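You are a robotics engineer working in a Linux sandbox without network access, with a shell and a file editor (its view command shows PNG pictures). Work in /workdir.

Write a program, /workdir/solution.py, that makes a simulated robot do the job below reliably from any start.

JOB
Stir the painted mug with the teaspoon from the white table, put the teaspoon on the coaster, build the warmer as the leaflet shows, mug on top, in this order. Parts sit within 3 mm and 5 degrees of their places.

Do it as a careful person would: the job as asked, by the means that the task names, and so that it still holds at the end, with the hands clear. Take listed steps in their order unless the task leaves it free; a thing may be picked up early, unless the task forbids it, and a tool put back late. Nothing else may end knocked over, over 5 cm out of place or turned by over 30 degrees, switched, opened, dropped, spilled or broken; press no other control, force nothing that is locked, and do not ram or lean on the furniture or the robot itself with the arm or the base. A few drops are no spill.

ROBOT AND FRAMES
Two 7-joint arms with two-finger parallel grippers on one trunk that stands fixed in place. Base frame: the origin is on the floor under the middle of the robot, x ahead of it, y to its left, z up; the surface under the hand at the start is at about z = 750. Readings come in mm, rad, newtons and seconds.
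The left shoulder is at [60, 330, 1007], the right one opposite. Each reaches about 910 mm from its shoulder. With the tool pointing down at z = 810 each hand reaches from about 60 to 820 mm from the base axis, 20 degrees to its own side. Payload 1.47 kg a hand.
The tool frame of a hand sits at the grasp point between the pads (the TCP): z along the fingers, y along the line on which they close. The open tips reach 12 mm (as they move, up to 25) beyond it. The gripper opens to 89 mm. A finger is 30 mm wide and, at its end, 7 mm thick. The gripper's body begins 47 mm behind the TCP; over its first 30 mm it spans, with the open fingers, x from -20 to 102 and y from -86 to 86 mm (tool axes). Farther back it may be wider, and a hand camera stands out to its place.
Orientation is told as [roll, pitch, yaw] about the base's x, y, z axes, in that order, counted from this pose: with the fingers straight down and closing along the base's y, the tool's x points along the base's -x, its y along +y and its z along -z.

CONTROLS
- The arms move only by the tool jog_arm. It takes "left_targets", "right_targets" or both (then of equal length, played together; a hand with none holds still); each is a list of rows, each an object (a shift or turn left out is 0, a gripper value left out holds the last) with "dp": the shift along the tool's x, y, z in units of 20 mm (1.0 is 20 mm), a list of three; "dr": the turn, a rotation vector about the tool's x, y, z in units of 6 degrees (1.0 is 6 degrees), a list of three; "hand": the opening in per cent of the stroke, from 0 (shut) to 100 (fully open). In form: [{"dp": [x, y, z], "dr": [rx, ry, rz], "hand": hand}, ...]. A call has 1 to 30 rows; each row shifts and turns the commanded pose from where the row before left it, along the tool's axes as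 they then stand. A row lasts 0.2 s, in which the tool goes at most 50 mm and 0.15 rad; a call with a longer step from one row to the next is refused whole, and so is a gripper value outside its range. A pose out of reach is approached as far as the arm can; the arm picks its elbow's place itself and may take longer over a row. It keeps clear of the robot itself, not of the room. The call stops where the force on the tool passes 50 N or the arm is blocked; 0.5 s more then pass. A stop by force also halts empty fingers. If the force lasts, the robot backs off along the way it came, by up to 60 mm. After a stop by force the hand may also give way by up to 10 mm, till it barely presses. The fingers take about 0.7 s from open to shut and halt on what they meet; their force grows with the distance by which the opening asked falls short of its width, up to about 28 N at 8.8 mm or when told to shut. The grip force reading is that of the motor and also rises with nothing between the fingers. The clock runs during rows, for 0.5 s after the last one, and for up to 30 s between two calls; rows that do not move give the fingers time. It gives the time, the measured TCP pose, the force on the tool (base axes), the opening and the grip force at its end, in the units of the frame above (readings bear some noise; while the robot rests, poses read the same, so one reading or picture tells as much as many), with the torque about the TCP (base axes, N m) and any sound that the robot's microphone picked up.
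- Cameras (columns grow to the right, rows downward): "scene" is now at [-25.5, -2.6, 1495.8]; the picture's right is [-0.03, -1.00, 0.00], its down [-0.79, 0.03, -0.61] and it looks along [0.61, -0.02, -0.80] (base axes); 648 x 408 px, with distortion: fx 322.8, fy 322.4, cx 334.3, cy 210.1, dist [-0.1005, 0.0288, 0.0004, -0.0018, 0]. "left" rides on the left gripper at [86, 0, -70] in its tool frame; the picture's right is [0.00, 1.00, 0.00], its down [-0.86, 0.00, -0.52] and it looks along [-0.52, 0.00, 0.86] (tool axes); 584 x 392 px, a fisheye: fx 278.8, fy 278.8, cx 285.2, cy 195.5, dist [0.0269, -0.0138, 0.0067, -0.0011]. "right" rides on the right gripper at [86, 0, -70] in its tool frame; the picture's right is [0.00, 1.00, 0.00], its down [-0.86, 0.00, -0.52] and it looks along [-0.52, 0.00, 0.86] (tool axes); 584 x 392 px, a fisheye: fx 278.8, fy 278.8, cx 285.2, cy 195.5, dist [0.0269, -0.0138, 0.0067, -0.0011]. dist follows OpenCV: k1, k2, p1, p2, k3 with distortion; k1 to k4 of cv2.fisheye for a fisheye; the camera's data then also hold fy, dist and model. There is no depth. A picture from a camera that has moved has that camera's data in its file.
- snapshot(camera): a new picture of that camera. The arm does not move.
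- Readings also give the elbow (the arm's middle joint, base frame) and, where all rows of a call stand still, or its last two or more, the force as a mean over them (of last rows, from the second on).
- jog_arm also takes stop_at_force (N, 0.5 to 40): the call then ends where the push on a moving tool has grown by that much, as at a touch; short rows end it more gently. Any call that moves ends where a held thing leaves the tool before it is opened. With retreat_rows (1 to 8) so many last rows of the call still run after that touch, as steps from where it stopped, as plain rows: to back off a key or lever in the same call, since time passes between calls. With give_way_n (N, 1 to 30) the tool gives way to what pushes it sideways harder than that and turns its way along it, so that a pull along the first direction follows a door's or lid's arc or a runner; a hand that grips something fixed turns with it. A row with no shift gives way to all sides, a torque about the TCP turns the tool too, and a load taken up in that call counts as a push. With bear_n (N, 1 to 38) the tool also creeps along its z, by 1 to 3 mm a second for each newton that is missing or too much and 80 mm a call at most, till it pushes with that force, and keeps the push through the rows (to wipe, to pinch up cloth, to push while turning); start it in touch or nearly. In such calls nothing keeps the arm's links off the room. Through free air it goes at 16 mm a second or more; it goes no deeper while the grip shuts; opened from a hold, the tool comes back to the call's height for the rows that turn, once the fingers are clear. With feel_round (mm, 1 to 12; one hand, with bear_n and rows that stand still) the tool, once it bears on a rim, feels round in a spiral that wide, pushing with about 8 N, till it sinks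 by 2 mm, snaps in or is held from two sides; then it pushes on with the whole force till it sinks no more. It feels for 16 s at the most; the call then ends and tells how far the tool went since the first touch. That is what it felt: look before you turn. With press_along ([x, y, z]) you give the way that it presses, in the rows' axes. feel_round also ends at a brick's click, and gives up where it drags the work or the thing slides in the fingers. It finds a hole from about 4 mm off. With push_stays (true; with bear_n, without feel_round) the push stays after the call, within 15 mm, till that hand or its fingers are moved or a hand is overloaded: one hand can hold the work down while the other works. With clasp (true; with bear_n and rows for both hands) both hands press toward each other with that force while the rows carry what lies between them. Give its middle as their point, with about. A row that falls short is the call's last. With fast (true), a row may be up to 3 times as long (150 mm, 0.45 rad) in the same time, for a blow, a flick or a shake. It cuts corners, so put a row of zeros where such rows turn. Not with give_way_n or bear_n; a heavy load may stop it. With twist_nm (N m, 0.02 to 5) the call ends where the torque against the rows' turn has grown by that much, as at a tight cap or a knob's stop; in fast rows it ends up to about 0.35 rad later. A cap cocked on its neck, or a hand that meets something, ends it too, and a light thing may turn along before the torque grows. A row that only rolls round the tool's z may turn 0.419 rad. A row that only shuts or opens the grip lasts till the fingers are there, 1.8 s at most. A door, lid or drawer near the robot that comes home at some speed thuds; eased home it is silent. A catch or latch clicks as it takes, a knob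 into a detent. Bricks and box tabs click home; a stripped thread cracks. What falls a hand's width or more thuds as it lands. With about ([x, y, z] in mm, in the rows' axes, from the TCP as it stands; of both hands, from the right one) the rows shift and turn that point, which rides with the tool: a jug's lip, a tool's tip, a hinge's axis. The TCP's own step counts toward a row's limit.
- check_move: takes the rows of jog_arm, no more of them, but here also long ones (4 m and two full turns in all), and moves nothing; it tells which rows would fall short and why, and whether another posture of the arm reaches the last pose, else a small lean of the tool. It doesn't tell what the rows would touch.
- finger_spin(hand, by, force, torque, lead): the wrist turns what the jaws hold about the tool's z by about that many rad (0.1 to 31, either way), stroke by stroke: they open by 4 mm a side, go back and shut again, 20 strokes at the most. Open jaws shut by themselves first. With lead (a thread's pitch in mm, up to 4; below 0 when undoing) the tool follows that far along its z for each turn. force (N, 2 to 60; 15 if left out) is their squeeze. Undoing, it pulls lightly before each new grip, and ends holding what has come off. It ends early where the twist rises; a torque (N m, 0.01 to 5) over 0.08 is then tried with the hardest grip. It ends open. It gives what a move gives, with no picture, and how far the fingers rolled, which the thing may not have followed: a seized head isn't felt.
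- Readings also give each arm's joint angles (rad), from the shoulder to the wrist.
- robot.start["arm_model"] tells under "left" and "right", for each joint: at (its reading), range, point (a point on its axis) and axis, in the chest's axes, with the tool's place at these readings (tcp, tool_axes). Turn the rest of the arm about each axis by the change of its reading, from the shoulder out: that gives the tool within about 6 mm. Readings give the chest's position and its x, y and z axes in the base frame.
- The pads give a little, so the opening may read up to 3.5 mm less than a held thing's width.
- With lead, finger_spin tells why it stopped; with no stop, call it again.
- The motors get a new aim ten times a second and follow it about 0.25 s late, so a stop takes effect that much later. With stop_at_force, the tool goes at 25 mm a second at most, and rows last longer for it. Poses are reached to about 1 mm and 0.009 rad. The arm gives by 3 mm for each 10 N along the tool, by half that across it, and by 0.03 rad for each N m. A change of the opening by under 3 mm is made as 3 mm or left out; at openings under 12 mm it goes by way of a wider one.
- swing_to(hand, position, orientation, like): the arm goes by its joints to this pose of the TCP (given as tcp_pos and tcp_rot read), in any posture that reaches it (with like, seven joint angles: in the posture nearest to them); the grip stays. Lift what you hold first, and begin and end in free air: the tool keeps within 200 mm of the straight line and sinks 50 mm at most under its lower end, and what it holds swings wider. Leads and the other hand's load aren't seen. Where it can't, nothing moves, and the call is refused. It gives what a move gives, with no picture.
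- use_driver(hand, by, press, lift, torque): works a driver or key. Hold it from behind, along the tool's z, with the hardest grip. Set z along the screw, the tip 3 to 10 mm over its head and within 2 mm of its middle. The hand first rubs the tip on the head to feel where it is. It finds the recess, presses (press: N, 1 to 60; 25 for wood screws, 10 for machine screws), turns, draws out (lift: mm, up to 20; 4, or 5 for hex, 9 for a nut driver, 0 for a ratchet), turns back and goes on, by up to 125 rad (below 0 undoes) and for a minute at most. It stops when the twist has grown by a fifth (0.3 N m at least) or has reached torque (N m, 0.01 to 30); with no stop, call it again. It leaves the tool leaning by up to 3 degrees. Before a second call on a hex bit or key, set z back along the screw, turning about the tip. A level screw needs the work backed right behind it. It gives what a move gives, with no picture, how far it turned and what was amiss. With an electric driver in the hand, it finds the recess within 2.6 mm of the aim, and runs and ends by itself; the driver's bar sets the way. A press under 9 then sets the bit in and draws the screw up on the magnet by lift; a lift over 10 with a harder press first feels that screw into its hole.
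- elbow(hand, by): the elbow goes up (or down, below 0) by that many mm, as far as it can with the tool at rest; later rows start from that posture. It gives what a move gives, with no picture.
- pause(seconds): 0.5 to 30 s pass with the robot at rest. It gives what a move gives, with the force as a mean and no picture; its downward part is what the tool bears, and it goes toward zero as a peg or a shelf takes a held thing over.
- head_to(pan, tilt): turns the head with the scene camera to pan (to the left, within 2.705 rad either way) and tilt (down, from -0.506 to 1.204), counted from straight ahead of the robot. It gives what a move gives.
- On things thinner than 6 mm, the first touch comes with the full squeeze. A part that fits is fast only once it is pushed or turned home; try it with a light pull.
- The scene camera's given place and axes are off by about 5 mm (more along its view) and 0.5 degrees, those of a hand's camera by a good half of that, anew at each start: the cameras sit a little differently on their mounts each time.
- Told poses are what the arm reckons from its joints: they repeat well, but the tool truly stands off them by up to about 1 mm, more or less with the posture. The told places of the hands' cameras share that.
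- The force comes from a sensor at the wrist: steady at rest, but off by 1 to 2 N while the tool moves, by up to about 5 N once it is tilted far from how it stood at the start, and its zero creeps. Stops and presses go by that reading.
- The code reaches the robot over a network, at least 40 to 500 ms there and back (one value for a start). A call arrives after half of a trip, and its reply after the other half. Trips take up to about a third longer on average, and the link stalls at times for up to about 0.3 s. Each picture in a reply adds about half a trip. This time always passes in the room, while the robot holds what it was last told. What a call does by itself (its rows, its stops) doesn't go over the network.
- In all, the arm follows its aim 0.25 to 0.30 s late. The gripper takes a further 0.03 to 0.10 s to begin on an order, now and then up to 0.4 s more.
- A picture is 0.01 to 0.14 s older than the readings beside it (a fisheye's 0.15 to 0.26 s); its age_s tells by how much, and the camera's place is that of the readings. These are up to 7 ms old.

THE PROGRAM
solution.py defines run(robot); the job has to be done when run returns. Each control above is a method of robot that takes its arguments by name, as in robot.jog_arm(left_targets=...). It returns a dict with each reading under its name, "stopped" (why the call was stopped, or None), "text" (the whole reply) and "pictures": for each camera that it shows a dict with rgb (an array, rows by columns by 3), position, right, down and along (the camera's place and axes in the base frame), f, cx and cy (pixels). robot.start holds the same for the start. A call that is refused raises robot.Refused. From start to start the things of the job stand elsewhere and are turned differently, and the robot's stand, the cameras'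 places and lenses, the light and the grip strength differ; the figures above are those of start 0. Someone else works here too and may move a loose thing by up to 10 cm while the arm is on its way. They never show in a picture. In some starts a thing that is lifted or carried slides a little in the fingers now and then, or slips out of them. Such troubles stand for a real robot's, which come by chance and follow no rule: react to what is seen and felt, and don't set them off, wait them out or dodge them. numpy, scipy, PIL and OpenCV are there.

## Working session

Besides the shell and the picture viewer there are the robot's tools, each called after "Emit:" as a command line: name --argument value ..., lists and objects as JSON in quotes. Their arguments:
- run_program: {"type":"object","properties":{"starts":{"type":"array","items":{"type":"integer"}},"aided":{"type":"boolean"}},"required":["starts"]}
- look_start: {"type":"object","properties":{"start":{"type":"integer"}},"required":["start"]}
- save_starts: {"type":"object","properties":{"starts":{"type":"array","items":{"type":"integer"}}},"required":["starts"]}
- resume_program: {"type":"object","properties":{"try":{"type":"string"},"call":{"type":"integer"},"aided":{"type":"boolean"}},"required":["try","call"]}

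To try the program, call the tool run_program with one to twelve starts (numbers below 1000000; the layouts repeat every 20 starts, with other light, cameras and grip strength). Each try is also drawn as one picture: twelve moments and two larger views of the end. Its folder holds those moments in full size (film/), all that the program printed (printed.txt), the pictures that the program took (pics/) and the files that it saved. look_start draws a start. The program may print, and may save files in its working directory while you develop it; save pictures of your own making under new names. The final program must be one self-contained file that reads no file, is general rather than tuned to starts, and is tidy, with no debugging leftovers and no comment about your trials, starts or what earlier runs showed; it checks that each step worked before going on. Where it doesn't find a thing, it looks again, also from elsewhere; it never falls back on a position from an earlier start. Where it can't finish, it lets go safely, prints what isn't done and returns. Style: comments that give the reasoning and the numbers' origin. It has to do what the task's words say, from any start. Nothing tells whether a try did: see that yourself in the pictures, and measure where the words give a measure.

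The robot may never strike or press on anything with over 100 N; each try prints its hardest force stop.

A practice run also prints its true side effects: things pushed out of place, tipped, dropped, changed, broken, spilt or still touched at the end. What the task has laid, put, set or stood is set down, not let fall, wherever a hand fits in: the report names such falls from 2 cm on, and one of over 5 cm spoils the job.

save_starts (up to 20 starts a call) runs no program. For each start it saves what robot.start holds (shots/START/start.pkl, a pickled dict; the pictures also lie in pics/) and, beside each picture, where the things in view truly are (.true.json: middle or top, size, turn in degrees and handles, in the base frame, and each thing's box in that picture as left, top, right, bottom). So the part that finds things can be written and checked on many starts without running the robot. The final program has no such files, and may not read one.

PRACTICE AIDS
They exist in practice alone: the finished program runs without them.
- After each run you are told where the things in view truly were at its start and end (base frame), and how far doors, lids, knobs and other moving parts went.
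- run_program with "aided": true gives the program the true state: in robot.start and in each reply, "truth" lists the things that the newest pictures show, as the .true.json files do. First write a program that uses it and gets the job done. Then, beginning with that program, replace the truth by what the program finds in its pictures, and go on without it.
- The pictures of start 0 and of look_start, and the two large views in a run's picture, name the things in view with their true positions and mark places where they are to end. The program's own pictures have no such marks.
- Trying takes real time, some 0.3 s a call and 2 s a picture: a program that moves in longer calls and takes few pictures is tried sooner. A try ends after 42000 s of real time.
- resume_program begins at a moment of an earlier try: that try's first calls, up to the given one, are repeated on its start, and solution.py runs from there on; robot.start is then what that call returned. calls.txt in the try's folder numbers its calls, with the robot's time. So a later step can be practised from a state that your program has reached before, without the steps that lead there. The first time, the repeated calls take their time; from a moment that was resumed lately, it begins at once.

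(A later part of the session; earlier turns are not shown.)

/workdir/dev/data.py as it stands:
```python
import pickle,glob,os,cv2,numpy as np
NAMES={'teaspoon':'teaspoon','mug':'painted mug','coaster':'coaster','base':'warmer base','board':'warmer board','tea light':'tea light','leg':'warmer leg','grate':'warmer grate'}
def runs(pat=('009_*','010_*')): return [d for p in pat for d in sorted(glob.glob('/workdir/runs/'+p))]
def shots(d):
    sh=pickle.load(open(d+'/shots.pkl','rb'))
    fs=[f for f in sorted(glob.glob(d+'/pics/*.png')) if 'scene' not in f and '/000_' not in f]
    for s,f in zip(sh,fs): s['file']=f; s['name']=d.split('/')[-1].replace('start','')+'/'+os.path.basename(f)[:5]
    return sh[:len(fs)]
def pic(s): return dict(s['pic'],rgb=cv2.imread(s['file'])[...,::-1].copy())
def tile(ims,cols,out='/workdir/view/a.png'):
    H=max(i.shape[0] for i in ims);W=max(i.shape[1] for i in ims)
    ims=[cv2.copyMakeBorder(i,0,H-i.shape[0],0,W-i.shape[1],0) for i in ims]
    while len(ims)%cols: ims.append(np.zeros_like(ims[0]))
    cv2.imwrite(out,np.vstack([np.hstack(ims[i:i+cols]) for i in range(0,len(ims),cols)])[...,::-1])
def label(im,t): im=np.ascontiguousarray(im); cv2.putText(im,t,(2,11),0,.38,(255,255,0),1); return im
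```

```bash
cd /workdir && cat src/4_arm* src/5_plan*
```

```text
# ---------------------------------------------------------------------- arms

FINGERS_DOWN = np.diag([-1.0, 1.0, -1.0])   # the tool's axes at roll = pitch = yaw = 0
WRIST = 247.0                               # behind the TCP
PROHIBITIVE = 100.0

# For each way to hold a thing: the opening to come with and the one to ask for; the range in which the
# opening reads while it is held; and whether it is too low to be aimed at, so that the tips feel for the ground.
Hold = collections.namedtuple('Hold', 'wide shut least most low', defaults=[False])
HOLDS = {
    'teaspoon': Hold(28, 0, 1.0, 13, True),
    'tipped teaspoon': Hold(30, 0, 1.0, 13),
    'tea light': Hold(52, 31, 34, 41),      # half the full squeeze, for its thin cup
    'leg': Hold(25, 0, 9, 15),
    'tipped leg': Hold(28, 0, 9, 15, True),
    'leg by its ends': Hold(82, 0, 58, 73, True),
    'grate': Hold(18, 0, 1.2, 6),
    'mug': Hold(STROKE, 0, 72, 85),
}


def over(value, easy, limit):
    """A cost that is 0 up to `easy`, 1 at `limit`, and prohibitive past it."""
    part = np.maximum((value - easy) / (limit - easy), 0)
    return part ** 2 + PROHIBITIVE * (part > 1) * part


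class Arm:
    """One arm. Rows count from the commanded pose, so that is kept here."""

    def __init__(self, robot, side):
        self.robot, self.side, self.reply = robot, side, robot.start
        self.command = self.pose
        self.load = self.hold = None
        self.balked = []        # poses that it failed to reach
        self.lens = robot.start['pictures'][side]
        self.camera, self.mount_error = inv(self.pose) @ camera_pose(self.lens), np.eye(4)
        self.out = 1 if side == 'left' else -1
        self.shoulder = np.array([60.0, 330.0 * self.out, 1007.0])
        # Far enough to the side for the other arm to have the whole table, with the upper arm upright.
        self.rest = shift(400, 640 * self.out, 1080) @ aim(20 * self.out, 0)

    def call(self, control, **arguments):
        try:
            return getattr(self.robot, control)(**arguments)
        except self.robot.Refused as refusal:
            raise Trouble(f'{control} was refused: {refusal}') from refusal

    def read(self, name):
        return np.array(self.reply[f'{self.side}_{name}'], float)

    @property
    def pose(self):
        return frame(self.read('tcp_pos'), Rotation.from_euler('xyz', self.read('tcp_rot')).as_matrix() @ FINGERS_DOWN)

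    @property
    def width(self):
        return float(self.read('width'))

    @property
    def is_wound(self):
        """As the upper arm passes the vertical, joints 1 and 3 may turn against each other, up to their stops."""
        return abs(self.read('joint angles') - self.plain_joints(self.pose))[[0, 2]].max() > 1.4

    @property
    def bulk(self):
        """Points on the hand and its load, in the tool's frame."""
        load = [] if self.load is None else [carry(self.load.local, self.load.skin)]
        return np.vstack([finger_points(round(self.width)), body_points(round(self.width))] + load)

    def plain_joints(self, pose):
        """Roughly the joint angles with the arm in the upright plane through a pose."""
        return [-self.out * np.radians(bearing(pose[:3, 3] - self.shoulder)), 0, 0, 1.9, 0, 1.2, 0]

    def posture(self, poses):
        """The wrist's place and a cost for each pose, with the elbow up.

        From arm_model: upper arm 297.7, forearm 351.2 with its axis 12.7 deg
        below that line; the wrist lies 76 off the tool's axis.
        Costly are a stretched or folded arm, the last joint's stop (175
        deg), a wrist near the trunk, and a straight wrist, near which joints
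        5 and 7 wind up."""
        along = poses[:, :3, 2]
        flange = poses[:, :3, 3] - WRIST * along - self.shoulder
        forearm = unit(flange * (1, 1, 0))
        for _ in range(6):
            outward = unit(forearm - dot(forearm, along)[:, None] * along)
            wrist = flange - 76 * outward
            span = norm(wrist, axis=1)
            level = unit(wrist * (1, 1, 0))
            bend = np.arccos(np.clip((span ** 2 + 351.2 ** 2 - 297.7 ** 2) / (2 * 351.2 * span), -1, 1))
            slope = (np.arcsin(wrist[:, 2] / span) - bend - np.radians(12.7))[:, None]
            forearm = np.cos(slope) * level + np.sin(slope) * Z
        joint5 = angle(np.cross(forearm, along), np.cross(Z, level))
        joint6 = angle(forearm, along)
        joint7 = angle(outward, poses[:, :3, 0])
        cost = over(joint6, 135, 160) + 3 * (over(span, 570, 640) + over(-span, -330, -240) + over(joint5, 70, 125)
                                             + over(-joint6, -35, -15) + over(joint7, 135, 167)
                                             + over(-wrist[:, 0], -200, -110))
        for pose in self.balked:
            cost += 30 * np.exp(-(unlikeness(poses, pose) / 100) ** 2)
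        return wrist + self.shoulder, cost

    def rows(self, poses, **more):
        steps = [inv(before) @ after for before, after in zip([self.command] + poses, poses)]
        return {f'{self.side}_targets': [
            {'dp': (step[:3, 3] / 20).tolist(),
             'dr': (Rotation.from_matrix(step[:3, :3]).as_rotvec(degrees=True) / 6).tolist(), **more} for step in steps]}

    def can_follow(self, poses):
        every = max(3, len(poses) // 25 + 1)
        with contextlib.suppress(Trouble):
            return 'fall short' not in self.call('check_move', **self.rows(poses[::-every][::-1]))['text']
        return False

    def is_at(self, pose):
        distance, turned = gap(pose, self.pose)     # the arm gives by 0.3 mm for each newton
        return distance < 2.5 + 0.4 * norm(self.read('contact_force')) and turned < 2

    def jog(self, poses, touch=None, **more):
        """One call of jog_arm. Tells whether it ended at a touch."""
        start, options = self.command, {} if touch is None else {'stop_at_force': touch}
        self.reply = self.call('jog_arm', **self.rows(poses, **more), **options)
        self.command, stopped = poses[-1], self.reply['stopped']
        if stopped:
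            # The command now lies on the way, as far along as the tool got.
            way = np.array([pose for a, b in zip([start] + poses, poses) for pose in [a] + line(a, b, 0.2, 0.2)])
            nearest = way[unlikeness(way, self.pose).argmin()]
            self.command = nearest if self.is_at(nearest) else self.pose
        self.check_load()
        if stopped and touch is None:
            raise Trouble(f'the {self.side} arm was stopped: {stopped}')
        return bool(stopped)

    def follow(self, poses, touch=None, again=True):
        """Go through the poses; with `touch`, only until the force has grown by
        that much. Tells whether it ended at such a touch."""
        for first in range(0, len(poses), 30):
            part = poses[first:first + 30]
            if self.jog(part, touch):
                return True
            if not self.is_at(part[-1]):
                self.jog(part[-1:] * 4)     # it may merely lag
            if not self.is_at(part[-1]):
                self.command = self.pose    # as the robot does when it falls short
                if not again:
                    self.balked.append(poses[-1])
                    raise Trouble(f'the {self.side} arm fell short')
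                # An elbow that has drifted aside runs joints into their stops.
                self.reply = self.call('elbow', hand=self.side, by=300)
                rest = poses[first + unlikeness(np.array(part), self.command).argmin():]
                return self.follow(line(self.command, rest[0], 10, 4) + rest, touch, False)
        return False

    def move(self, pose, step=10.0, touch=None, wait=0):
        return self.follow(line(self.command, pose, step) + [pose] * wait, touch)

    def approach(self, pose, touch):
        """Go to a pose by the readings, since the command drifts from them by a mm or two."""
        for _ in range(3):
            self.command = self.pose
            if gap(pose, self.pose)[0] > 0.5 and self.move(pose, 5, touch, wait=1):
                return True
        self.command = self.pose
        return False

    def rise(self, height, **how):
        return self.move(raised(self.command, height), **how)

    def set_opening(self, opening):
        self.jog([self.command], hand=100 * min(opening, STROKE) / STROKE)

    def swing(self, pose):
        """Go by the joints; if it can, into the posture that `posture` reckons with."""
        target = {'hand': self.side, 'position': pose[:3, 3].tolist(),
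                  'orientation': Rotation.from_matrix(pose[:3, :3] @ FINGERS_DOWN).as_euler('xyz').tolist()}
        try:
            self.reply = self.call('swing_to', like=self.plain_joints(pose), **target)
        except Trouble:
            self.reply = self.call('swing_to', **target)
        self.command = pose if self.is_at(pose) else self.pose
        self.check_load()

    def check_load(self):
        """Shut jaws that have closed further have lost what they held."""
        if self.load is not None and self.width < HOLDS[self.hold].least:
            thing, self.load, self.hold = self.load, None, None
            thing.lose()
            raise Trouble(f'the {thing.kind} slipped out of the fingers')

    def let_go(self, support=None):
        if self.load is not None:
            self.load.ride_on(support)
        self.load = self.hold = None
        self.set_opening(self.width + 14)

    def look(self):
        return View(self, self.call('snapshot', camera=self.side)['pictures'][self.side])

    def calibrate(self, views):
        """Find how the camera sits on its mount, from where it sees the open fingers."""
        hand = Thing('hand', np.eye(4), solids=fingers(STROKE), edges=[(finger_edges(self.width), DARK)])
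        views = [copy.copy(view) for view in views]
        for view in views:      # as if the tool stood at the origin
            view.told, view.screens = self.camera, []
        fit(hand, views, [], (2, 2, 4, 0, 0, 0.2), self.camera)
        self.mount_error = inv(self.camera) @ inv(hand.pose) @ views[0].pose


# ------------------------------------------------------------------ planning

HEADINGS = range(0, 360, 15)


def pinch(x, y, floor, heading, tilt, width):
    """A grip on something low: the tips' lowest corner stays at `floor`, and the
    part of the pads that reaches deepest comes over (x, y)."""
    tip = tip_reach(width)
    tool = aim(heading, tilt)
    pad = carry(tool, (-np.clip(tilt / 2.5, -11, 11), 0, tip - 3))
    lowest = carry(tool, [(-15, 0, tip), (15, 0, tip)])[:, 2].min()
    return shift(x - pad[0], y - pad[1], floor - lowest) @ tool


def grips_for(thing, hold):
    """Grips of one sort: (the tool's pose in the thing's frame, a cost).
    Leaning the hand adds up to 150 mm of reach, but upright is preferred."""
    leans = [(tilt, (tilt / 40) ** 2) for tilt in (0, 12, 24, 36, 48)]
    if thing.state == 'tipped leg':
        axis = thing.pose[:3, 2]
        under = (inv(thing.pose) @ frame(thing.place) @ turn(Z, bearing(axis)) @ turn(Y, angle(axis, Z) - 90)
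                 @ shift(z=-6))
        if hold == 'leg by its ends':       # to get it away from what it has rolled against
            return [(under @ pinch(LEG_TOP / 2, 0, 0.5, heading, tilt, LEG_TOP), cost)
                    for heading in (90, -90) for tilt, cost in leans]
        # The hand makes a quarter turn to stand it up, which only those grips allow that lean over the pin.
        return [(under @ pinch(along, 0, 0.5, heading, tilt, 12), 0)
                for along in (47, 20) for heading in (0, 180) for tilt in (-36, -30, -21, -12, 0, 24, 48, 60)]
    if thing.kind == 'teaspoon':
        # By the handle's edges. On the table its end lies too flat for the pads, which stop
        # short of the tips; from 38 mm behind the middle on it is 4 to 9 mm off the table.
        return [(pinch(-23 - min(tilt, 24) / 4, 0, 0.5, heading, tilt * way, 8) if hold == 'teaspoon'
                 else pinch(-60, 0, -7, heading, tilt * way, 8), cost)
                for heading, way in ((0, 1), (180, -1)) for tilt, cost in leans]
    if thing.kind == 'tea light':
        # By its upper part, which stands out of the pocket when it is let go.
        return [(pinch(0, 0, 7, heading, tilt, 38), cost) for heading in HEADINGS for tilt, cost in leans]
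    if thing.kind == 'grate':
        return [(pinch(0, y, PLATE + 1.5, heading, tilt, 3), cost)
                for y in (53.5, -53.5) for heading in (0, 180) for tilt, cost in leans]
    if thing.kind == 'mug':
        # Across the body, above the drink's weight, and clear of the handle.
        return [(shift(z=MUG_RIM - 22) @ aim(heading, tilt), cost + abs(wrap(heading)) / 180)
                for heading in HEADINGS if abs(abs(wrap(heading)) - 90) >= 45 for tilt, cost in leans[:4]]
    # At the steepest lean the camera is right over a leg and can't see its foot.
    return [(shift(z=47) @ aim(heading, tilt) @ shift(z=-8), cost + 3 * (tilt > 40))
            for heading in HEADINGS for tilt, cost in leans]


def headroom(poses, points):
    return carry(poses, points)[..., 2].min(-1) - TABLE


class Goal:
    """Where a thing may be brought: poses in the frame of a support. It goes in by `depth`, under
    a `push`, and may be let go `loose` above its seat. The hand and its load are meant to come
    near the things named for them."""

    def __init__(self, support, seats, depth=0, loose=14, push=4, near_hand=(), near_load=()):
        self.support, self.seats = support, np.array(seats)
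        self.depth, self.loose, self.push = depth, loose, push
        self.near_hand, self.near_load = list(near_hand), list(near_hand) + list(near_load) + [support]


def asides(thing):
    """Goals on the table, where both hands reach with ease. A leg may also be laid down there."""
    stances = [np.eye(4)] + [shift(z=6) @ turn(Y, 90)] * (thing.kind == 'leg')
    spots = [shift(x, y) @ turn(Z, heading) for x in (430, 490, 550) for y in range(-210, 211, 70) for heading in HEADINGS[::2]]
    return [Goal(Thing('table', shift(z=TABLE)), spots @ stance) for stance in stances]


class Room:
    """What the hands have to keep clear of, and the poses and moves that do so."""

    def __init__(self, things, arms):
        self.things, self.arms = things, arms
        self.area = ConvexHull([(x, y) for x in (-100, 300) for y in (-780, 780)])

    def claim(self, thing):
        """Widen the work area, which spans from the robot to the job's things."""
        self.area = ConvexHull(np.vstack([self.area.points[self.area.vertices], carry(thing.pose, thing.skin)[:, :2]]))

    def beyond(self, spots):
        """How far spots lie outside the work area."""
        return (spots[..., :2] @ self.area.equations[:, :2].T + self.area.equations[:, 2]).max(-1)

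    def surroundings(self, poses, points):
        """Clearance from what stands round the work area. The jars and the leaflet
        (265 high, leaning back) are taken as one steep bank all round it."""
        spots = carry(poses, points)
        height = spots[..., 2] - TABLE
        return np.maximum(12 + height / 4 - self.beyond(spots), height - 275).min(-1)

    def clearance(self, poses, points, skip=()):
        spots = carry(poses, points)
        return np.min([thing.distance(spots).min(-1) for thing in self.things
                       if thing not in skip and not isinstance(thing.parent, Arm)], axis=0)

    def cost(self, arm, poses, opening, skip):
        """How awkward it is to come down to each pose from above."""
        wrists, cost = arm.posture(poses)
        cost = np.maximum(cost, arm.posture(raised(poses, 90))[1])
        able = cost < PROHIBITIVE
        if able.any():
            poses, body = poses[able], body_points(opening)
            joints = np.array([frame(wrist) for wrist in wrists[able]])
            room = np.minimum.reduce([self.clearance(poses, body, skip), self.surroundings(poses, body),
                                      self.clearance(joints, [(0, 0, 0)]) - 60,
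                                      headroom(poses, body)])
            cost[able] += 6 * over(-room, -28, -3)
            cost[able] += 6 * over(-self.clearance(raised(poses, 3), finger_points(opening), skip), -10, -0.5)
        return cost

    def goal_costs(self, arm, thing, hold, grips, goal):
        """The cost of each grip (rows) with each of the goal's seats (columns)."""
        poses = goal.support.pose @ goal.seats
        tools = (poses[None] @ grips[:, None]).reshape(-1, 4, 4)
        _, first, same = np.unique(tools.reshape(-1, 16).round(2) + 0.0, axis=0, return_index=True, return_inverse=True)
        cost = self.cost(arm, tools[first], HOLDS[hold].wide, [thing] + goal.near_hand)[same.ravel()]
        room = self.clearance(poses, thing.skin, [thing] + goal.near_load)
        crowding = 6 * over(-room, -90, -15) if goal.support.kind == 'table' else np.clip(1 - room / 25, 0, 2) ** 2
        return cost.reshape(len(grips), -1) + crowding

    def plan(self, thing, hold, goals):
        """The best arm and grip to take a thing and bring it to all goals, or None."""
        grips, liking = map(np.array, zip(*grips_for(thing, hold)))
        # The end of the spoon's handle looks the same from both sides, so either may count as its top.
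        poses = [thing.pose] + [thing.pose @ shift(z=3) @ turn(X, 180)] * (hold == 'tipped teaspoon')
        costs = np.array([liking + sum(self.goal_costs(arm, thing, hold, grips, goal).min(1) for goal in goals)
                          + [self.cost(arm, pose @ grips, HOLDS[hold].wide, [thing]) for pose in poses] for arm in self.arms])
        if costs.min() > PROHIBITIVE:
            return None
        arm, side, grip = np.unravel_index(costs.argmin(), costs.shape)
        thing.pose = poses[side]
        return self.arms[arm], grips[grip]

    def seat_costs(self, arm, goal):
        return self.goal_costs(arm, arm.load, arm.hold, inv(arm.load.local)[None], goal)[0]

    def serves(self, arm, goal):
        return self.seat_costs(arm, goal).min() < PROHIBITIVE

    def vantage(self, arm, thing, near, views):
        """A pose with a free, close view of a thing: in easy reach, little out of
        the way to the pose `near`, and away from where `views` were taken."""
        if arm.hold == 'mug':
            axes = [turn(Z, heading) @ frame(axes=near[:3, :3]) for heading in HEADINGS]
        else:
            axes = [aim(heading_of(near) + heading, tilt) for heading in HEADINGS for tilt in (0, 12, 24, 36, 48)]
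        # Just over the fingers' tips, the camera looks along (-0.28, 0, 0.96) of the tool.
        aims = [arm.camera[:3, 3] + distance * np.array(ray) for distance in (190, 240, 300)
                for ray in ((-0.28, 0, 0.96), (0, 0, 1), (-0.28, 0.4, 0.87), (-0.28, -0.4, 0.87))[:4 if arm.load else 2]]
        spot = carry(thing.pose, LOOKS[thing.state].spot)
        poses = np.array([frame(spot) @ tool @ frame(-point) for tool in axes for point in aims])
        cost = arm.posture(poses)[1] + unlikeness(poses, near) / 60
        for view in views:
            cost += 10 * np.exp(-(unlikeness(poses @ arm.camera, view.pose) / 150) ** 2)
        cost += 3 * over(-self.clearance(poses, arm.bulk), -45, -20) + over(-self.surroundings(poses, arm.bulk), -20, 0)
        cost += over(-headroom(poses, arm.bulk), -45, -25)

        def worth(index):
            sight = Sight(arm, poses[index])
            return 8 * sight.share(thing, self.things) + 4 * sight.sees(spot + 15 * spokes(8)).mean() - cost[index]
        return poses[max(cost.argsort()[:40], key=worth)]

    def routes(self, arm, end):
        """Ways to `end` that rise just as far as needed, cross over and come down: directly
        or by an easy pose in front of the shoulder; with the TCP or, which stretches the
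        arm less, with the wrist going straight; and turning either way round."""
        start, bulk = arm.command, arm.bulk
        step, spin = (12, 4) if arm.hold == 'mug' else (30, 7.5) if arm.load is None else (25, 7)
        outward = unit((start[:3, 3] + end[:3, 3] - 2 * arm.shoulder) * (1, 1, 0))
        easy = aim(bearing(outward), 90 - angle(start[:3, 0], Z) if arm.hold == 'mug' else 0)
        easy[:3, 3] = (arm.shoulder + 490 * outward + WRIST * easy[:3, 2]) * (1, 1, 0) + Z * max(start[2, 3], end[2, 3])
        for stops, (back, pace) in itertools.product(([start, end], [start, easy, end]), ((0, 1), (WRIST, 0.6))):
            for long_ways in itertools.product([False, True], repeat=len(stops) - 1):
                for height in np.arange(TABLE + 25, TABLE + 300, 15):
                    high = [at_least(stop, bulk, height) @ shift(z=-back) for stop in stops]
                    across = np.array(high[:1] + [pose for a, b, long_way in zip(high, high[1:], long_ways) for pose
                                                  in line(a, b, pace * step, pace * spin, long_way)]) @ shift(z=back)
                    if (self.surroundings(across, bulk).min() > 0 and self.clearance(across, bulk).min() > 20
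                            and headroom(across, bulk).min() > 20):
                        yield line(start, across[0], step) + list(across[1:]) + line(across[-1], end, step / 2)
                        break

    def go(self, arm, end):
        """Take the first easy route that the arm can follow, else the least awkward. Tells whether there was one."""
        def by_ease():
            awkward = []
            for way in self.routes(arm, end):
                cost = arm.posture(np.array(way))[1].max() + len(way) / 30
                if cost > 5:
                    awkward.append((cost, way))
                else:
                    yield way
            yield from (way for _, way in sorted(awkward, key=lambda route: route[0]))

        if not arm.is_at(end):
            way = next(filter(arm.can_follow, by_ease()), None)
            if way is None:
                return False
            arm.follow(way + [end])
        return True

    def retire(self, arm):
        """Bring an arm to its rest and unwind it. swing_to may sink and swing wide, so it is done high up."""
        rest = at_least(arm.rest, arm.bulk, TABLE + 300)
        if not self.go(arm, rest):
            with contextlib.suppress(Trouble):
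                arm.move(at_least(arm.command, arm.bulk, TABLE + 300), 25)
            if headroom(arm.command, arm.bulk) < MUG_RIM + 70:
                raise Trouble(f'the {arm.side} arm is stuck')
            arm.swing(rest)
        elif arm.is_wound:
            with contextlib.suppress(Trouble):
                arm.swing(rest)

    def travel(self, arm, end):
        """Go to a pose in free air, with the other arm out of the way."""
        for other in self.arms:
            if other is not arm:
                self.retire(other)
        if arm.is_wound and arm.load is None:
            self.retire(arm)
        if self.go(arm, end):
            return
        if arm.hold != 'mug':
            self.retire(arm)
        if not self.go(arm, end):
            arm.balked.append(end)
            raise Trouble(f'the {arm.side} arm finds no way')

    def withdraw(self, arm):
        """Raise an empty hand until it has the room to open fully, and open it."""
        poses, wide = np.array([raised(arm.command, up) for up in range(20, 200, 10)]), finger_points(STROKE)
        arm.move(poses[np.argmax(self.clearance(poses, np.vstack([arm.bulk, wide, body_points(STROKE)])) > 15)])
        arm.set_opening(STROKE)
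```

```bash
cd /workdir && cat src/6_job*
```

```text
# ----------------------------------------------------------------------- job

# Places, headings and tilts from which the left hand's camera sees the table, for a
# first and a second round; the right hand's are their mirror images.
SURVEYS = [[(450, 330, 1080, -25, 40), (450, 0, 1080, -20, 40), (600, 150, 1020, -80, 25)],
           [(450, 480, 1060, 10, 30), (330, 150, 1060, -40, 10), (560, 60, 1060, -10, 35)]]
WHOLE_TABLE = np.array([220, -700]), np.array([900, 600])

# The bowl, 28 mm wide, then keeps 5 mm from the mug's wall. The powder's lumps are
# gone after about 25 turns and the colour is even after 40.
STIR_RADIUS, STIR_TURNS = 18.0, 45

# A leg finds its socket from 1 mm off, which is about how well the hand can aim.
# Shifts for one try after another; the aim is least sure along the camera's view.
PECKS = [(0, 0), (0, 0), (-1.2, 0), (1.2, 0), (0, 1.2), (0, -1.2), (-1.5, 1.2), (1.5, -1.2), (-1.5, -1.2), (1.5, 1.2),
         (-2.6, 0), (2.6, 0)]


class Job:
    def __init__(self, robot):
        self.arms = [Arm(robot, 'left'), Arm(robot, 'right')]
        self.on_table = [Thing(kind) for kind in ('mug', 'base', 'coaster', 'board', 'tea light', 'teaspoon')]
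        self.mug, self.base, self.coaster, self.board, self.light, self.spoon = self.on_table
        self.legs = [Thing('leg', shift(x, y, BOARD_TOP), self.board) for x, y in RACK_HOLES]
        self.grate = Thing('grate', shift(45, 0, RAIL_TOP), self.board)
        self.things = self.on_table + self.legs + [self.grate]
        self.room = Room(self.things, self.arms)
        # The spoon stirs with its bowl just under the surface and the fingers over the rim.
        self.dip = Goal(self.mug, [shift(z=DRINK_LEVEL - 18) @ turn(Z, heading) @ turn(Y, 90 - lean) @ frame(-BOWL)
                                   for heading in HEADINGS for lean in (0, 10)])
        # It is longer than the coaster is wide: 6 mm back, its bowl rests well inside the edge.
        self.lay = Goal(self.coaster, [turn(Z, heading) @ shift(-6, 0, COASTER_TOP) for heading in HEADINGS],
                        push=3, near_hand=[self.coaster])
        self.turns = 0
        self.doubted = None     # the last place from which a thing seemed to have gone

    # -- finding

    def guesses(self, thing, views, corners):
        """Where a loose thing may be: a list of (likelihood, pose)."""
        if thing.kind == 'leg' and thing.lost:
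            holes = [self.board.pose @ shift(*hole, BOARD_TOP) for hole in RACK_HOLES]
            holes += [self.base.pose @ shift(*socket, BASE_FLOOR) for socket in SOCKETS]
            return [(0.5, hole) for hole in holes] + likely_legs(thing, views, self.things, *corners, self.room.beyond)
        if thing.kind == 'leg':     # it may lie the other way round
            return [(1.0, thing.pose @ shift(z=LEG_SHOULDER) @ turn(X, 180))] * (thing.state == 'tipped leg')
        guesses = likely_poses(thing, views, self.things, *corners)
        if thing is self.spoon and thing.lost:      # in the mug, leaning on the rim
            guesses += [(0.5, self.mug.pose @ turn(Z, heading) @ shift(36, 0, MUG_RIM) @ turn(Y, 90 + lean) @ shift(along, 0, -2))
                        for heading in range(0, 360, 10) for lean, along in ((20, 34), (32, 44))]
        return guesses

    def find(self, thing, views, corners=None):
        """Update a thing's pose from the views. A part is looked for at its seat, a loose
        thing also between two corners, or as far round as someone may have moved it."""
        guesses = []
        if thing.parent is None:
            guesses = self.guesses(thing, views, corners or (thing.place[:2] - 220, thing.place[:2] + 220))
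        else:
            self.find(thing.parent, views)
        found = locate(thing, views, self.things, guesses)
        if found:
            thing.lost = False
            self.room.claim(thing)
        return found

    def survey(self, missing, views=()):
        """Look over the whole table with both hands."""
        views = list(views)
        for stations in SURVEYS:
            for arm in self.arms:
                for x, y, z, heading, tilt in stations:
                    self.room.travel(arm, shift(x, y * arm.out, z) @ aim(heading * arm.out, tilt))
                    views.append(arm.look())
                arm.calibrate(views[-len(stations):])
            missing = [thing for thing in missing if not self.find(thing, views, WHOLE_TABLE)]
            if not missing:
                return
        raise Trouble(f'the {missing[0].kind} is nowhere to be seen')

    def inspect(self, arm, thing, near, least=1):
        """Measure a thing from close by, in at least so many views; if it isn't seen, look from elsewhere."""
        views = []
        while len(views) < least + 2:
            self.room.travel(arm, self.room.vantage(arm, thing, near, views))
            views.append(arm.look())
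            check_grip(views[-1])
            if len(views) >= least and self.find(thing, views):
                return views
        if arm.load is not None:
            raise Trouble(f'the {thing.kind} is not where it was')
        thing.lose()
        if not self.find(thing, views):
            self.survey([thing], views)
        return views

    def last_look(self, arm, thing, views):
        """Just before the hand goes down: the thing must still be there. So close a view
        may be poor, so it isn't held twice against a place that a good view confirms."""
        view, was = arm.look(), thing.pose
        check_grip(view)
        if view.share(thing, self.things) > 0.12:
            if locate(thing, [view], self.things) and not thing.has_left(was):
                measure(thing, views + [view], self.things)
            else:
                thing.pose = was
                if self.doubted is None or thing.has_left(self.doubted):
                    self.doubted = was
                    raise Trouble(f'the {thing.kind} seems to have been moved')
        return view

    # -- handling

    def choose(self, thing, goals):
        """A plan, its hold and its goals: those asked for or, where a thing lies too awkwardly, a free spot."""
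        holds = [thing.state] + ['leg by its ends'] * (thing.state == 'tipped leg')
        for hold, bound_for in [(thing.state, goals)] + [(hold, [aside]) for hold in holds for aside in asides(thing)]:
            if plan := self.room.plan(thing, hold, bound_for):
                return plan, hold, bound_for
        if thing is not self.mug and self.mug.distance(carry(thing.pose, thing.skin)).min() < 80:
            self.set_aside(self.take(self.mug, asides(self.mug)))
        thing.lose()
        raise Trouble(f'no hand had the reach and the room for the {thing.kind}')

    def take(self, thing, goals):
        """Get a thing in hand so that it can go to all goals, if need be by way of a free spot. Returns the arm."""
        arm = thing.parent
        if isinstance(arm, Arm):
            if all(self.room.serves(arm, goal) for goal in goals):
                return arm
            self.set_aside(arm)
        if thing.lost:      # it takes several views to tell how high and which way it has come to lie
            thing.pose = at_rest(thing, thing.pose, self.things)
            arm = min(self.arms, key=lambda arm: gap(arm.pose, thing.pose)[0])
            self.inspect(arm, thing, arm.command, 3)
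        for _ in range(5):
            (arm, grip), hold, bound_for = self.choose(thing, goals)
            was = thing.pose
            views = self.inspect(arm, thing, was @ grip, 1 if hold == thing.kind else 3)
            if not thing.has_left(was):
                self.pick_up(arm, thing, hold, grip, views)
                if bound_for is goals:
                    return arm
                self.set_aside(arm)
        raise Trouble(f'no grip brings the {thing.kind} to its place')

    def pick_up(self, arm, thing, hold, grip, views):
        how, top = HOLDS[hold], carry(thing.pose, thing.skin)[:, 2].max()
        arm.set_opening(how.wide)
        self.room.travel(arm, at_least(thing.pose @ grip, finger_points(how.wide), top + 8))
        self.last_look(arm, thing, views)
        tool = thing.pose @ grip
        arm.approach(at_least(tool, finger_points(how.wide), top + 4), 4)
        if how.low:
            if not arm.move(raised(tool, 4), 4, touch=3):
                arm.move(raised(tool, -5), 1, touch=3)
            arm.rise(0.3 + max(0, tip_reach(how.most) - tip_reach(how.wide)))   # the tips come forward as they shut
        else:
            arm.move(tool, 5, touch=4, wait=1)
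        held, arrived = inv(arm.pose) @ tool, gap(arm.pose, tool)[0] < 6
        if arrived:
            arm.set_opening(how.shut)
        if not how.least < arm.width < how.most:
            thing.lose()
            raise Trouble(f'the fingers {"missed" if arrived else "met something on their way to"} the {thing.kind}')
        # The pads centre and align it; only its offset along them remains.
        arm.load, arm.hold = thing, hold
        thing.parent, thing.local = arm, frame(held[:3, 3] * (1, 0, 1)) @ inv(grip)
        arm.rise(22, step=5)

    def hover(self, arm, goal, height):
        """The best of a goal's seats, and the tool's pose with its load that high over it."""
        seat = goal.seats[self.room.seat_costs(arm, goal).argmin()]
        return seat, raised(goal.support.pose @ seat @ inv(arm.load.local), height)

    def set_aside(self, arm):
        aside = min(asides(arm.load), key=lambda goal: not self.room.serves(arm, goal))
        self.room.travel(arm, self.hover(arm, aside, 25)[1])
        arm.rise(-30, step=2, touch=3)
        arm.let_go()
        self.room.withdraw(arm)

    def bring(self, arm, goal, height):
        """Measure a goal's support and carry the load to that height over a seat. Returns the seat and the views."""
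        was = goal.support.pose
        views = self.inspect(arm, goal.support, self.hover(arm, goal, 0)[1])
        if goal.support.has_left(was) and not self.room.serves(arm, goal):
            raise Trouble(f'the {goal.support.kind} has been moved out of reach')
        seat, tool = self.hover(arm, goal, height)
        self.room.travel(arm, tool)
        return seat, views

    def put(self, arm, goal):
        """Lower the load into a seat, and let go only once it has gone down."""
        thing = arm.load
        seat, views = self.bring(arm, goal, goal.depth + 25)
        for peck in PECKS:
            # With the load and its seat measured in one picture, the camera's errors cancel.
            score, seen = fit_load(self.last_look(arm, goal.support, views), (1.2, 0.4, 0.3, 1, 2, 0))
            if score < 0.55 or thing is self.spoon:
                seen = thing.pose
            views = []      # a try may nudge the support
            tool = goal.support.pose @ seat @ inv(seen) @ arm.pose
            tool = frame(carry(turn(Z, heading_of(tool)), (*peck, 0))) @ tool
            end = raised(tool, -3)
            if thing is self.light:     # the fingers can't follow it into the pocket
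                end = at_least(end, finger_points(arm.width), goal.support.place[2] + BASE_TOP + 1.5)
            if not arm.approach(raised(tool, goal.depth + 3), goal.push):
                arm.move(end, 1.5, touch=goal.push)
            if goal.loose <= arm.pose[2, 3] - tool[2, 3] < goal.depth - 2:      # it has entered, but rubs
                arm.move(end, 1.5, touch=2 * goal.push)
            short = arm.pose[2, 3] - tool[2, 3]
            if short < goal.loose:
                arm.let_go(goal.support)
                thing.local = seat
                self.room.withdraw(arm)
                return seat
            if goal.depth:      # it stands on the seat's rim, which tells its height in the fingers
                thing.pose = raised(thing.pose, goal.depth - short)
            arm.rise(5 + max(0, goal.depth - short), step=5, wait=1)
        raise Trouble(f'the {thing.kind} does not go down into its place')

    def place(self, thing, goal, leeway):
        """Put a thing in its place, and see that it sits there within `leeway` (mm, degrees)."""
        arm = self.take(thing, [goal])
        seat = self.put(arm, goal)
        self.inspect(arm, thing, arm.command, 2)
        if np.greater(gap(goal.support.pose @ seat, thing.pose), leeway).any():
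            raise Trouble(f'the {thing.kind} does not sit right')

    # -- the steps

    def stir(self):
        arm = self.take(self.spoon, [self.dip, self.lay])
        while self.turns < 2 * STIR_TURNS:
            seat, views = self.bring(arm, self.dip, 95)     # the spoon's tip is then 25 mm over the rim
            self.last_look(arm, self.mug, views)
            tool = self.mug.pose @ seat @ inv(self.spoon.local)
            arm.move(raised(tool, 90))
            if arm.move(tool, 5, touch=4):
                raise Trouble('the teaspoon met something on its way into the mug')
            circle = [frame(STIR_RADIUS * spoke) @ tool for spoke in spokes(6)]
            for _ in range(max(STIR_TURNS - self.turns, 15) // 5):
                arm.jog(circle * 5)
                self.turns += 5
            arm.move(tool, wait=2)
            arm.rise(50, wait=10)       # out of the drink but still in the mug, to drip off
            if is_even(self.inspect(arm, self.mug, arm.command)[-1], self.mug):
                return
        print(f'The drink does not look even, though it has had {self.turns} turns.')

    def mug_on_top(self):
        # The grate has 1.5 mm of play on its pins, so the mug goes midway between its middle and the base's.
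        x, y, _ = carry(inv(self.grate.pose), carry(self.base.pose, LEG_SHOULDER * Z)) / 2
        seats = [shift(x, y, PLATE) @ turn(Z, heading) for heading in (0, 180)]
        self.place(self.mug, Goal(self.grate, seats, loose=12, near_load=self.legs), (2.5, 4))

    def steps(self):
        def in_base(x, y, **how):
            seats = [shift(x, y, BASE_FLOOR) @ turn(Z, heading) for heading in HEADINGS]
            return Goal(self.base, seats, BASE_TOP - BASE_FLOOR, **how)

        yield lambda: self.survey(self.on_table)
        yield self.stir
        yield lambda: self.place(self.spoon, self.lay, (9, 180))
        yield lambda: self.place(self.light, in_base(0, 0, loose=11.5, near_hand=[self.base]), (5, 12))
        # Near legs go to far sockets first, so that the others are not in the hand's way.
        shoulder = min((arm.shoulder for arm in self.arms), key=lambda at: norm(self.base.place + self.legs[0].place - 2 * at))
        legs = sorted(self.legs, key=lambda leg: norm(leg.place - shoulder))
        sockets = sorted(SOCKETS, key=lambda socket: -norm(carry(self.base.pose, (*socket, 0)) - shoulder))
        for leg, socket in zip(legs, sockets):
            yield functools.partial(self.place, leg, in_base(*socket, loose=6, push=8), (4, 6))
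        on_pins = [shift(z=BASE_FLOOR + LEG_SHOULDER) @ turn(Z, heading) for heading in (0, 90, 180, 270)]
        yield lambda: self.place(self.grate, Goal(self.base, on_pins, LEG_TOP - LEG_SHOULDER, 4, near_load=self.legs), (3.5, 4))
        yield self.mug_on_top

    def free_hand(self, arm):
        if arm.width < STROKE - 3:
            arm.let_go()
            self.room.withdraw(arm)

    def persist(self, step):
        """Do a step; after a trouble, draw back and go at it again, every third time with a new grip."""
        for tries in itertools.count(1):
            try:
                for arm in self.arms:
                    if arm.load is None:
                        self.free_hand(arm)
                    elif tries % 3 == 0:
                        self.set_aside(arm)
                return step()
            except Trouble as trouble:
                if tries == 8:
                    raise
                print(f'{trouble}; trying again')

    def clear_hands(self):
        """Set down what is still held, on a free spot or else right below, and draw back."""
        for arm in sorted(self.arms, key=lambda arm: arm.width):
            if arm.load is not None:
                with contextlib.suppress(Trouble):
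                    self.set_aside(arm)
            if arm.load is not None:
                with contextlib.suppress(Trouble):
                    arm.rise(-headroom(arm.command, arm.bulk) - 3, step=3, touch=4)
            with contextlib.suppress(Trouble):
                self.free_hand(arm)
            with contextlib.suppress(Trouble):
                self.room.retire(arm)


def run(robot):
    job = Job(robot)
    to_do = ['finding the things', 'stirring', 'the teaspoon on the coaster', 'the tea light',
             'leg 1', 'leg 2', 'leg 3', 'leg 4', 'the grate', 'the mug on top']
    try:
        for step in job.steps():
            job.persist(step)
            del to_do[0]
    except Trouble as trouble:
        print(f'Stopped: {trouble}. Not done: {", ".join(to_do)}.')
    finally:
        job.clear_hands()
```

```bash
cd /workdir && ls . runs* dev 2>/dev/null | head -80; cat dev/build.sh dev/ed.py dev/L dev/M dev/foot.py dev/vt.py
```

```text
.:
dev
old
pics
runs
shots
solution.py
src
start0
view

dev:
L
M
base0.py
base1.py
build.sh
cam.py
curve.py
data.py
dropset.py
dry.py
ed.py
exp.py
faults.py
foot.py
inject.py
job_aided.py
log.sh
mont.py
plantest.py
short.py
summ.py
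survey_test.py
vt.py

runs:
002_start0
003_start0
004_start0
005_start0
006_start0
007_start0
008_start0
009_start1
009_start2
009_start3
009_start4
009_start5
009_start6
010_start10
010_start11
010_start12
010_start13
010_start14
010_start17
010_start19
010_start21
010_start25
010_start7
010_start8
010_start9
011_start11
012_start0
013_start100
013_start101
013_start103
013_start105
013_start109
013_start111
013_start112
013_start114
014_start109
015_start109
016_start100
016_start101
016_start102
016_start103
016_start104
#!/bin/bash
# build.sh final | build.sh dev [extra python files or 'code' ...]
cd /workdir; cat src/*.py > solution.py
[ "$1" = final ] && exit
cat dev/foot.py >> solution.py; shift
for x in "$@"; do if [ -f "$x" ]; then cat "$x"; else echo "$x"; fi >> solution.py; done
def sub(n,old,new):
    import glob
    p=glob.glob(f'/workdir/src/{n}_*.py')[0]; s=open(p).read(); assert s.count(old)==1,(s.count(old),old); open(p,'w').write(s.replace(old,new))
def between(n,a,b,new):
    import glob
    p=glob.glob(f'/workdir/src/{n}_*.py')[0]; s=open(p).read(); i=s.index(a); j=s.index(b,i+1) if b else len(s); open(p,'w').write(s[:i]+new+s[j:])
#!/bin/bash
sed 's/  */ /g; s/\[ /[/g; s/ \]/]/g; s/stopped in row \([0-9]*\) ([a-z]* hand):/@\1/; s/ [0-9]* views [0-9]* guesses//; s/ [0-9.]*s$//' /workdir/runs/$1_start$2/log.txt
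#!/bin/bash
# compact log without joints, times and snaps
/workdir/dev/L $1 $2 | sed 's/ j \[[^]]*\]//; s/ \. \([0-9]*\) [0-9]* [0-9.]* / \1 /; s/first [0-9.]* best //; s/ F \[[^]]*\]//' | grep -v ' snap '


# ======== dev only: logging (truth, where given, is only logged, never used)
import pickle, time, traceback, sys
np.set_printoptions(precision=1,suppress=True,linewidth=250)
_LOG=open('log.txt','w'); _T0=time.time(); _SHOTS=[]; _J=[]; _TRUTH=[[]]
_NAMES={'teaspoon':'teaspoon','mug':'painted mug','coaster':'coaster','base':'warmer base','board':'warmer board','tea light':'tea light','leg':'warmer leg','grate':'warmer grate'}
_MID={'teaspoon':(0,0,7),'mug':(18.5,0,51.5),'coaster':(0,0,3),'base':(0,0,9),'board':(0,0,12),'tea light':(0,0,11),'leg':(0,0,35),'grate':(0,0,9)}
_print=print
def log(*a): _print(*a,file=_LOG,flush=True)
def print(*a): _print(*a); log('PRINT',*a)
def _vs(th):
    c=[t for t in _TRUTH[0] if t['name']==_NAMES[th.kind]]
    if not c: return ''
    mid=carry(th.pose,_MID[th.kind]); t=min(c,key=lambda t:norm(t['centre']-mid)); d=mid-t['centre']
    n={'base':4,'grate':4,'board':4,'mug':1,'teaspoon':1}.get(th.kind)
    return f"{'ERR' if norm(d)>3.5 else 'err'} {d} tilt {angle(th.pose[:3,2],Z):.0f}/{t['tilt']}"+(f" dyaw {wrap((bearing(th.pose[:3,0])-t['yaw'])*n)/n:.1f}" if n else '')
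def _wrap(owner,name):
    def deco(f):
        old=owner[name] if isinstance(owner,dict) else getattr(owner,name)
        new=lambda *a,**k:f(old,*a,**k)
        owner.__setitem__(name,new) if isinstance(owner,dict) else setattr(owner,name,new)
    return deco
_N=[0]
@_wrap(Arm,'call')
def _(old,s,control,**k):
    _N[0]+=1
    try: r=old(s,control,**k)
    except Trouble as e: log('   .',_N[0],'REFUSED',str(e)[:200]); raise
    if control=='check_move':
        if 'fall short' in r['text']: log('   .',_N[0],'check',r['text'][r['text'].find('('):][:150])
    elif control=='snapshot':
        _TRUTH[0]=r.get('truth',[]); f=sys._getframe(); tags=[]
        while f: tags.append(f.f_code.co_name); th=f.f_locals.get('thing') if f.f_code.co_name in('inspect','last_look') else None; tags+=[_J[0].things.index(th)] if th else []; f=f.f_back
        tags=[t for t in tags if isinstance(t,int) or t in('survey','inspect','last_look','take','bring','put','place','stir')]
        _SHOTS.append(dict(n=_N[0],side=s.side,tool=s.pose,width=s.width,truth=_TRUTH[0],tag='survey' if tags[:1]==['survey'] else tags,pic={a:b for a,b in r['pictures'][s.side].items() if a!='rgb'},load=s.load and (s.load.kind,s.load.local.copy()),things=[(t.kind,t.pose.copy(),t is s.load) for t in _J[0].things]))
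        log('   .',_N[0],'snap',len(_SHOTS)-1,tags)
    else:
        g=lambda n:np.array(r[f'{s.side}_{n}']); P=frame(g('tcp_pos'),Rotation.from_euler('xyz',g('tcp_rot')).as_matrix()@FINGERS_DOWN)
        extra=[l.split('; the commanded')[0].replace('the force on the tool changed by as much as was asked','touch')[:140] for l in r['text'].split('\n') if not l.startswith(('left','right','chest','head','time_s'))]
        log('   .',_N[0],f'{time.time()-_T0:.0f}',r['time_s'],s.side[0],len(k.get(s.side+'_targets',[])) or control,P[:3,3],'h',round(heading_of(P)),'t',round(90-angle(P[:3,0],Z)),'F',g('contact_force'),'w',g('width'),'j',np.degrees(g('joint angles')).round().astype(int),*extra)
    return r
@_wrap(globals(),'locate')
def _(old,th,views,things,guesses=()):
    was=th.pose; t0=time.time(); _SC.clear(); ok=old(th,views,things,guesses); d=gap(was,th.pose)
    log('LOC' if ok else 'MISS',th.kind,len(views),'views',len(guesses),'guesses','first %.2f best %.2f'%(_SC[0],max(_SC)),'share %.2f'%views[-1].share(th,things),th.place,'moved %.1f %.1f'%d,_vs(th),'%.1fs'%(time.time()-t0)); return ok
_SC=[]
@_wrap(globals(),'fit')
def _(old,*a): s=old(*a); _SC.append(s); return s
@_wrap(globals(),'check_grip')
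def _(old,v):
    if v.arm.hold not in('leg','grate','mug'): return v.load and log('held',v.load.kind,_vs(v.load))
    was=v.load.pose; _SC.clear(); old(v); d=gap(was,v.load.pose)
    log('SLID' if d[0]>.01 else 'grip',v.load.kind,'%.2f %.2f'%(_SC[0],max(_SC[1:])),v.load.place-was[:3,3],'%.1f'%d[1],_vs(v.load))
@_wrap(globals(),'fit_load')
def _(old,v,spread,*a):
    sc,P=old(v,spread,*a)
    if not a: log('aim %.2f'%sc,carry(turn(Z,-heading_of(v.tool)),P[:3,3]-v.load.place),'%.1f'%gap(P,v.load.pose)[1])
    return sc,P
_SHORT=False
@_wrap(globals(),'is_even')
def _(old,v,m): r=old(v,m); log('EVEN',r,_J[0].turns); return r or _SHORT
@_wrap(Room,'plan')
def _(old,s,th,hold,goals):
    t0=time.time(); r=old(s,th,hold,goals)
    if not r: log('PLAN',hold,goals[0].support.kind,None); return r
    a,g=r; G=th.pose@g; log('PLAN',hold,goals[0].support.kind,a.side,round(heading_of(G)),round(90-angle(G[:3,0],Z)),'%.1fs'%(time.time()-t0)); return r
@_wrap(Job,'__init__')
def _(old,s,robot): _J[:]=[s]; old(s,robot)
@_wrap(Job,'put')
def _(old,s,arm,goal):
    n=len(_SHOTS); k=arm.load.kind; r=old(s,arm,goal); log('PUT',k,len(_SHOTS)-n-1); return r
@_wrap(globals(),'run')
def _(old,robot):
    for side in('left','right'):
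        if side not in robot.start.setdefault('pictures',{}): _N[0]+=1; robot.start['pictures'][side]=robot.snapshot(camera=side)['pictures'][side]
    try: old(robot); log('END')
    except Exception: log(traceback.format_exc()); raise
    finally: pickle.dump(_SHOTS,open('shots.pkl','wb'))
# offline vision test helpers (exec it)
import sys,time,glob; sys.path.insert(0,'/workdir/dev')
from data import *
for _f in sorted(glob.glob('/workdir/src/*.py')): exec(compile(open(_f).read(),_f,'exec'))
np.set_printoptions(precision=2,suppress=True,linewidth=200)
MID={'teaspoon':(0,0,7),'mug':(18.5,0,51.5),'coaster':(0,0,3),'base':(0,0,9),'board':(0,0,12),'tea light':(0,0,11),'leg':(0,0,35),'grate':(0,0,9)}
class FakeArm:
    def __init__(s): s.mount_error=np.eye(4); s.load=None
    calibrate=Arm.calibrate
    def view(s,sh,load='auto'):
        if isinstance(load,str): load=sh['load'] and Thing(sh['load'][0],sh['load'][1].copy(),Thing('hand',sh['tool'],solids=[0]))
        p=pic(sh); s.lens=p; s.pose=sh['tool']; s.width=sh['width']; s.camera=inv(s.pose)@camera_pose(p); s.load=load
        v=View(s,p); v.raw=p['rgb']; v.name=sh['name']; return v
def true_pose(kind,t):
    c=np.array(t['centre']);yaw=t['yaw']+(90 if kind in('grate','board') else 0)
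    return frame(c)@turn(Z,yaw)@frame(-np.array(MID[kind]))
def true_things(sh):
    out=[]
    for k,n in NAMES.items():
        for t in sh['truth']:
            if t['name']==n: th=Thing(k,true_pose(k,t)); th.tilt=t['tilt']; th.centre=np.array(t['centre']); out.append(th)
    return out
def truth_of(sh,th):
    c=[t for t in true_things(sh) if t.kind==th.kind]
    return min(c,key=lambda t:norm(t.centre-carry(th.pose,MID[th.kind]))) if c else None
def believed(sh):
    """(things except the load, the thing looked at)"""
    T=[Thing(k,p.copy()) for k,p,_ in sh['things']]; i=[t for t in sh['tag'] if isinstance(t,int)]
    return [t for t,x in zip(T,sh['things']) if not x[2]],T[i[0]] if i else None
def draw(v,things,others=(),size=360,zoom=None,text='',dot=10):
    U=[v.project(v.edges(t,others)[0]) for t in things]; u=np.vstack(U)
    b=np.vstack([u]+([] if len(u)>20 else [v.project(carry(t.pose,t.skin)) for t in things]))
    c=(b.min(0)+b.max(0))/2; z=zoom or size/(np.ptp(b,axis=0).max()*1.15+16)
    M=np.array([[z,0,size/2-z*c[0]],[0,z,size/2-z*c[1]]]); im=cv2.warpAffine(np.clip(v.rgb**.8*200,0,255).astype(np.uint8),M,(size,size),flags=cv2.INTER_CUBIC)
    for p in u@M[:,:2].T+M[:,2]: cv2.circle(im,tuple(np.rint(p*16).astype(int)),dot,(0,255,0),-1,cv2.LINE_AA,4)
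    im=label(im,v.name); cv2.putText(im,text,(2,24),0,.38,(255,0,0),1); return im
def vec(P): return np.r_[P[:3,3],Rotation.from_matrix(P[:3,:3]).as_rotvec(degrees=True)]
def load_run(d):
    sh=shots(d); arms={}
    for side in('left','right'):
        a=arms[side]=FakeArm(); a.calibrate([a.view(s) for s in sh if s['side']==side and s['tag']=='survey'][:3])
    return sh,arms
```

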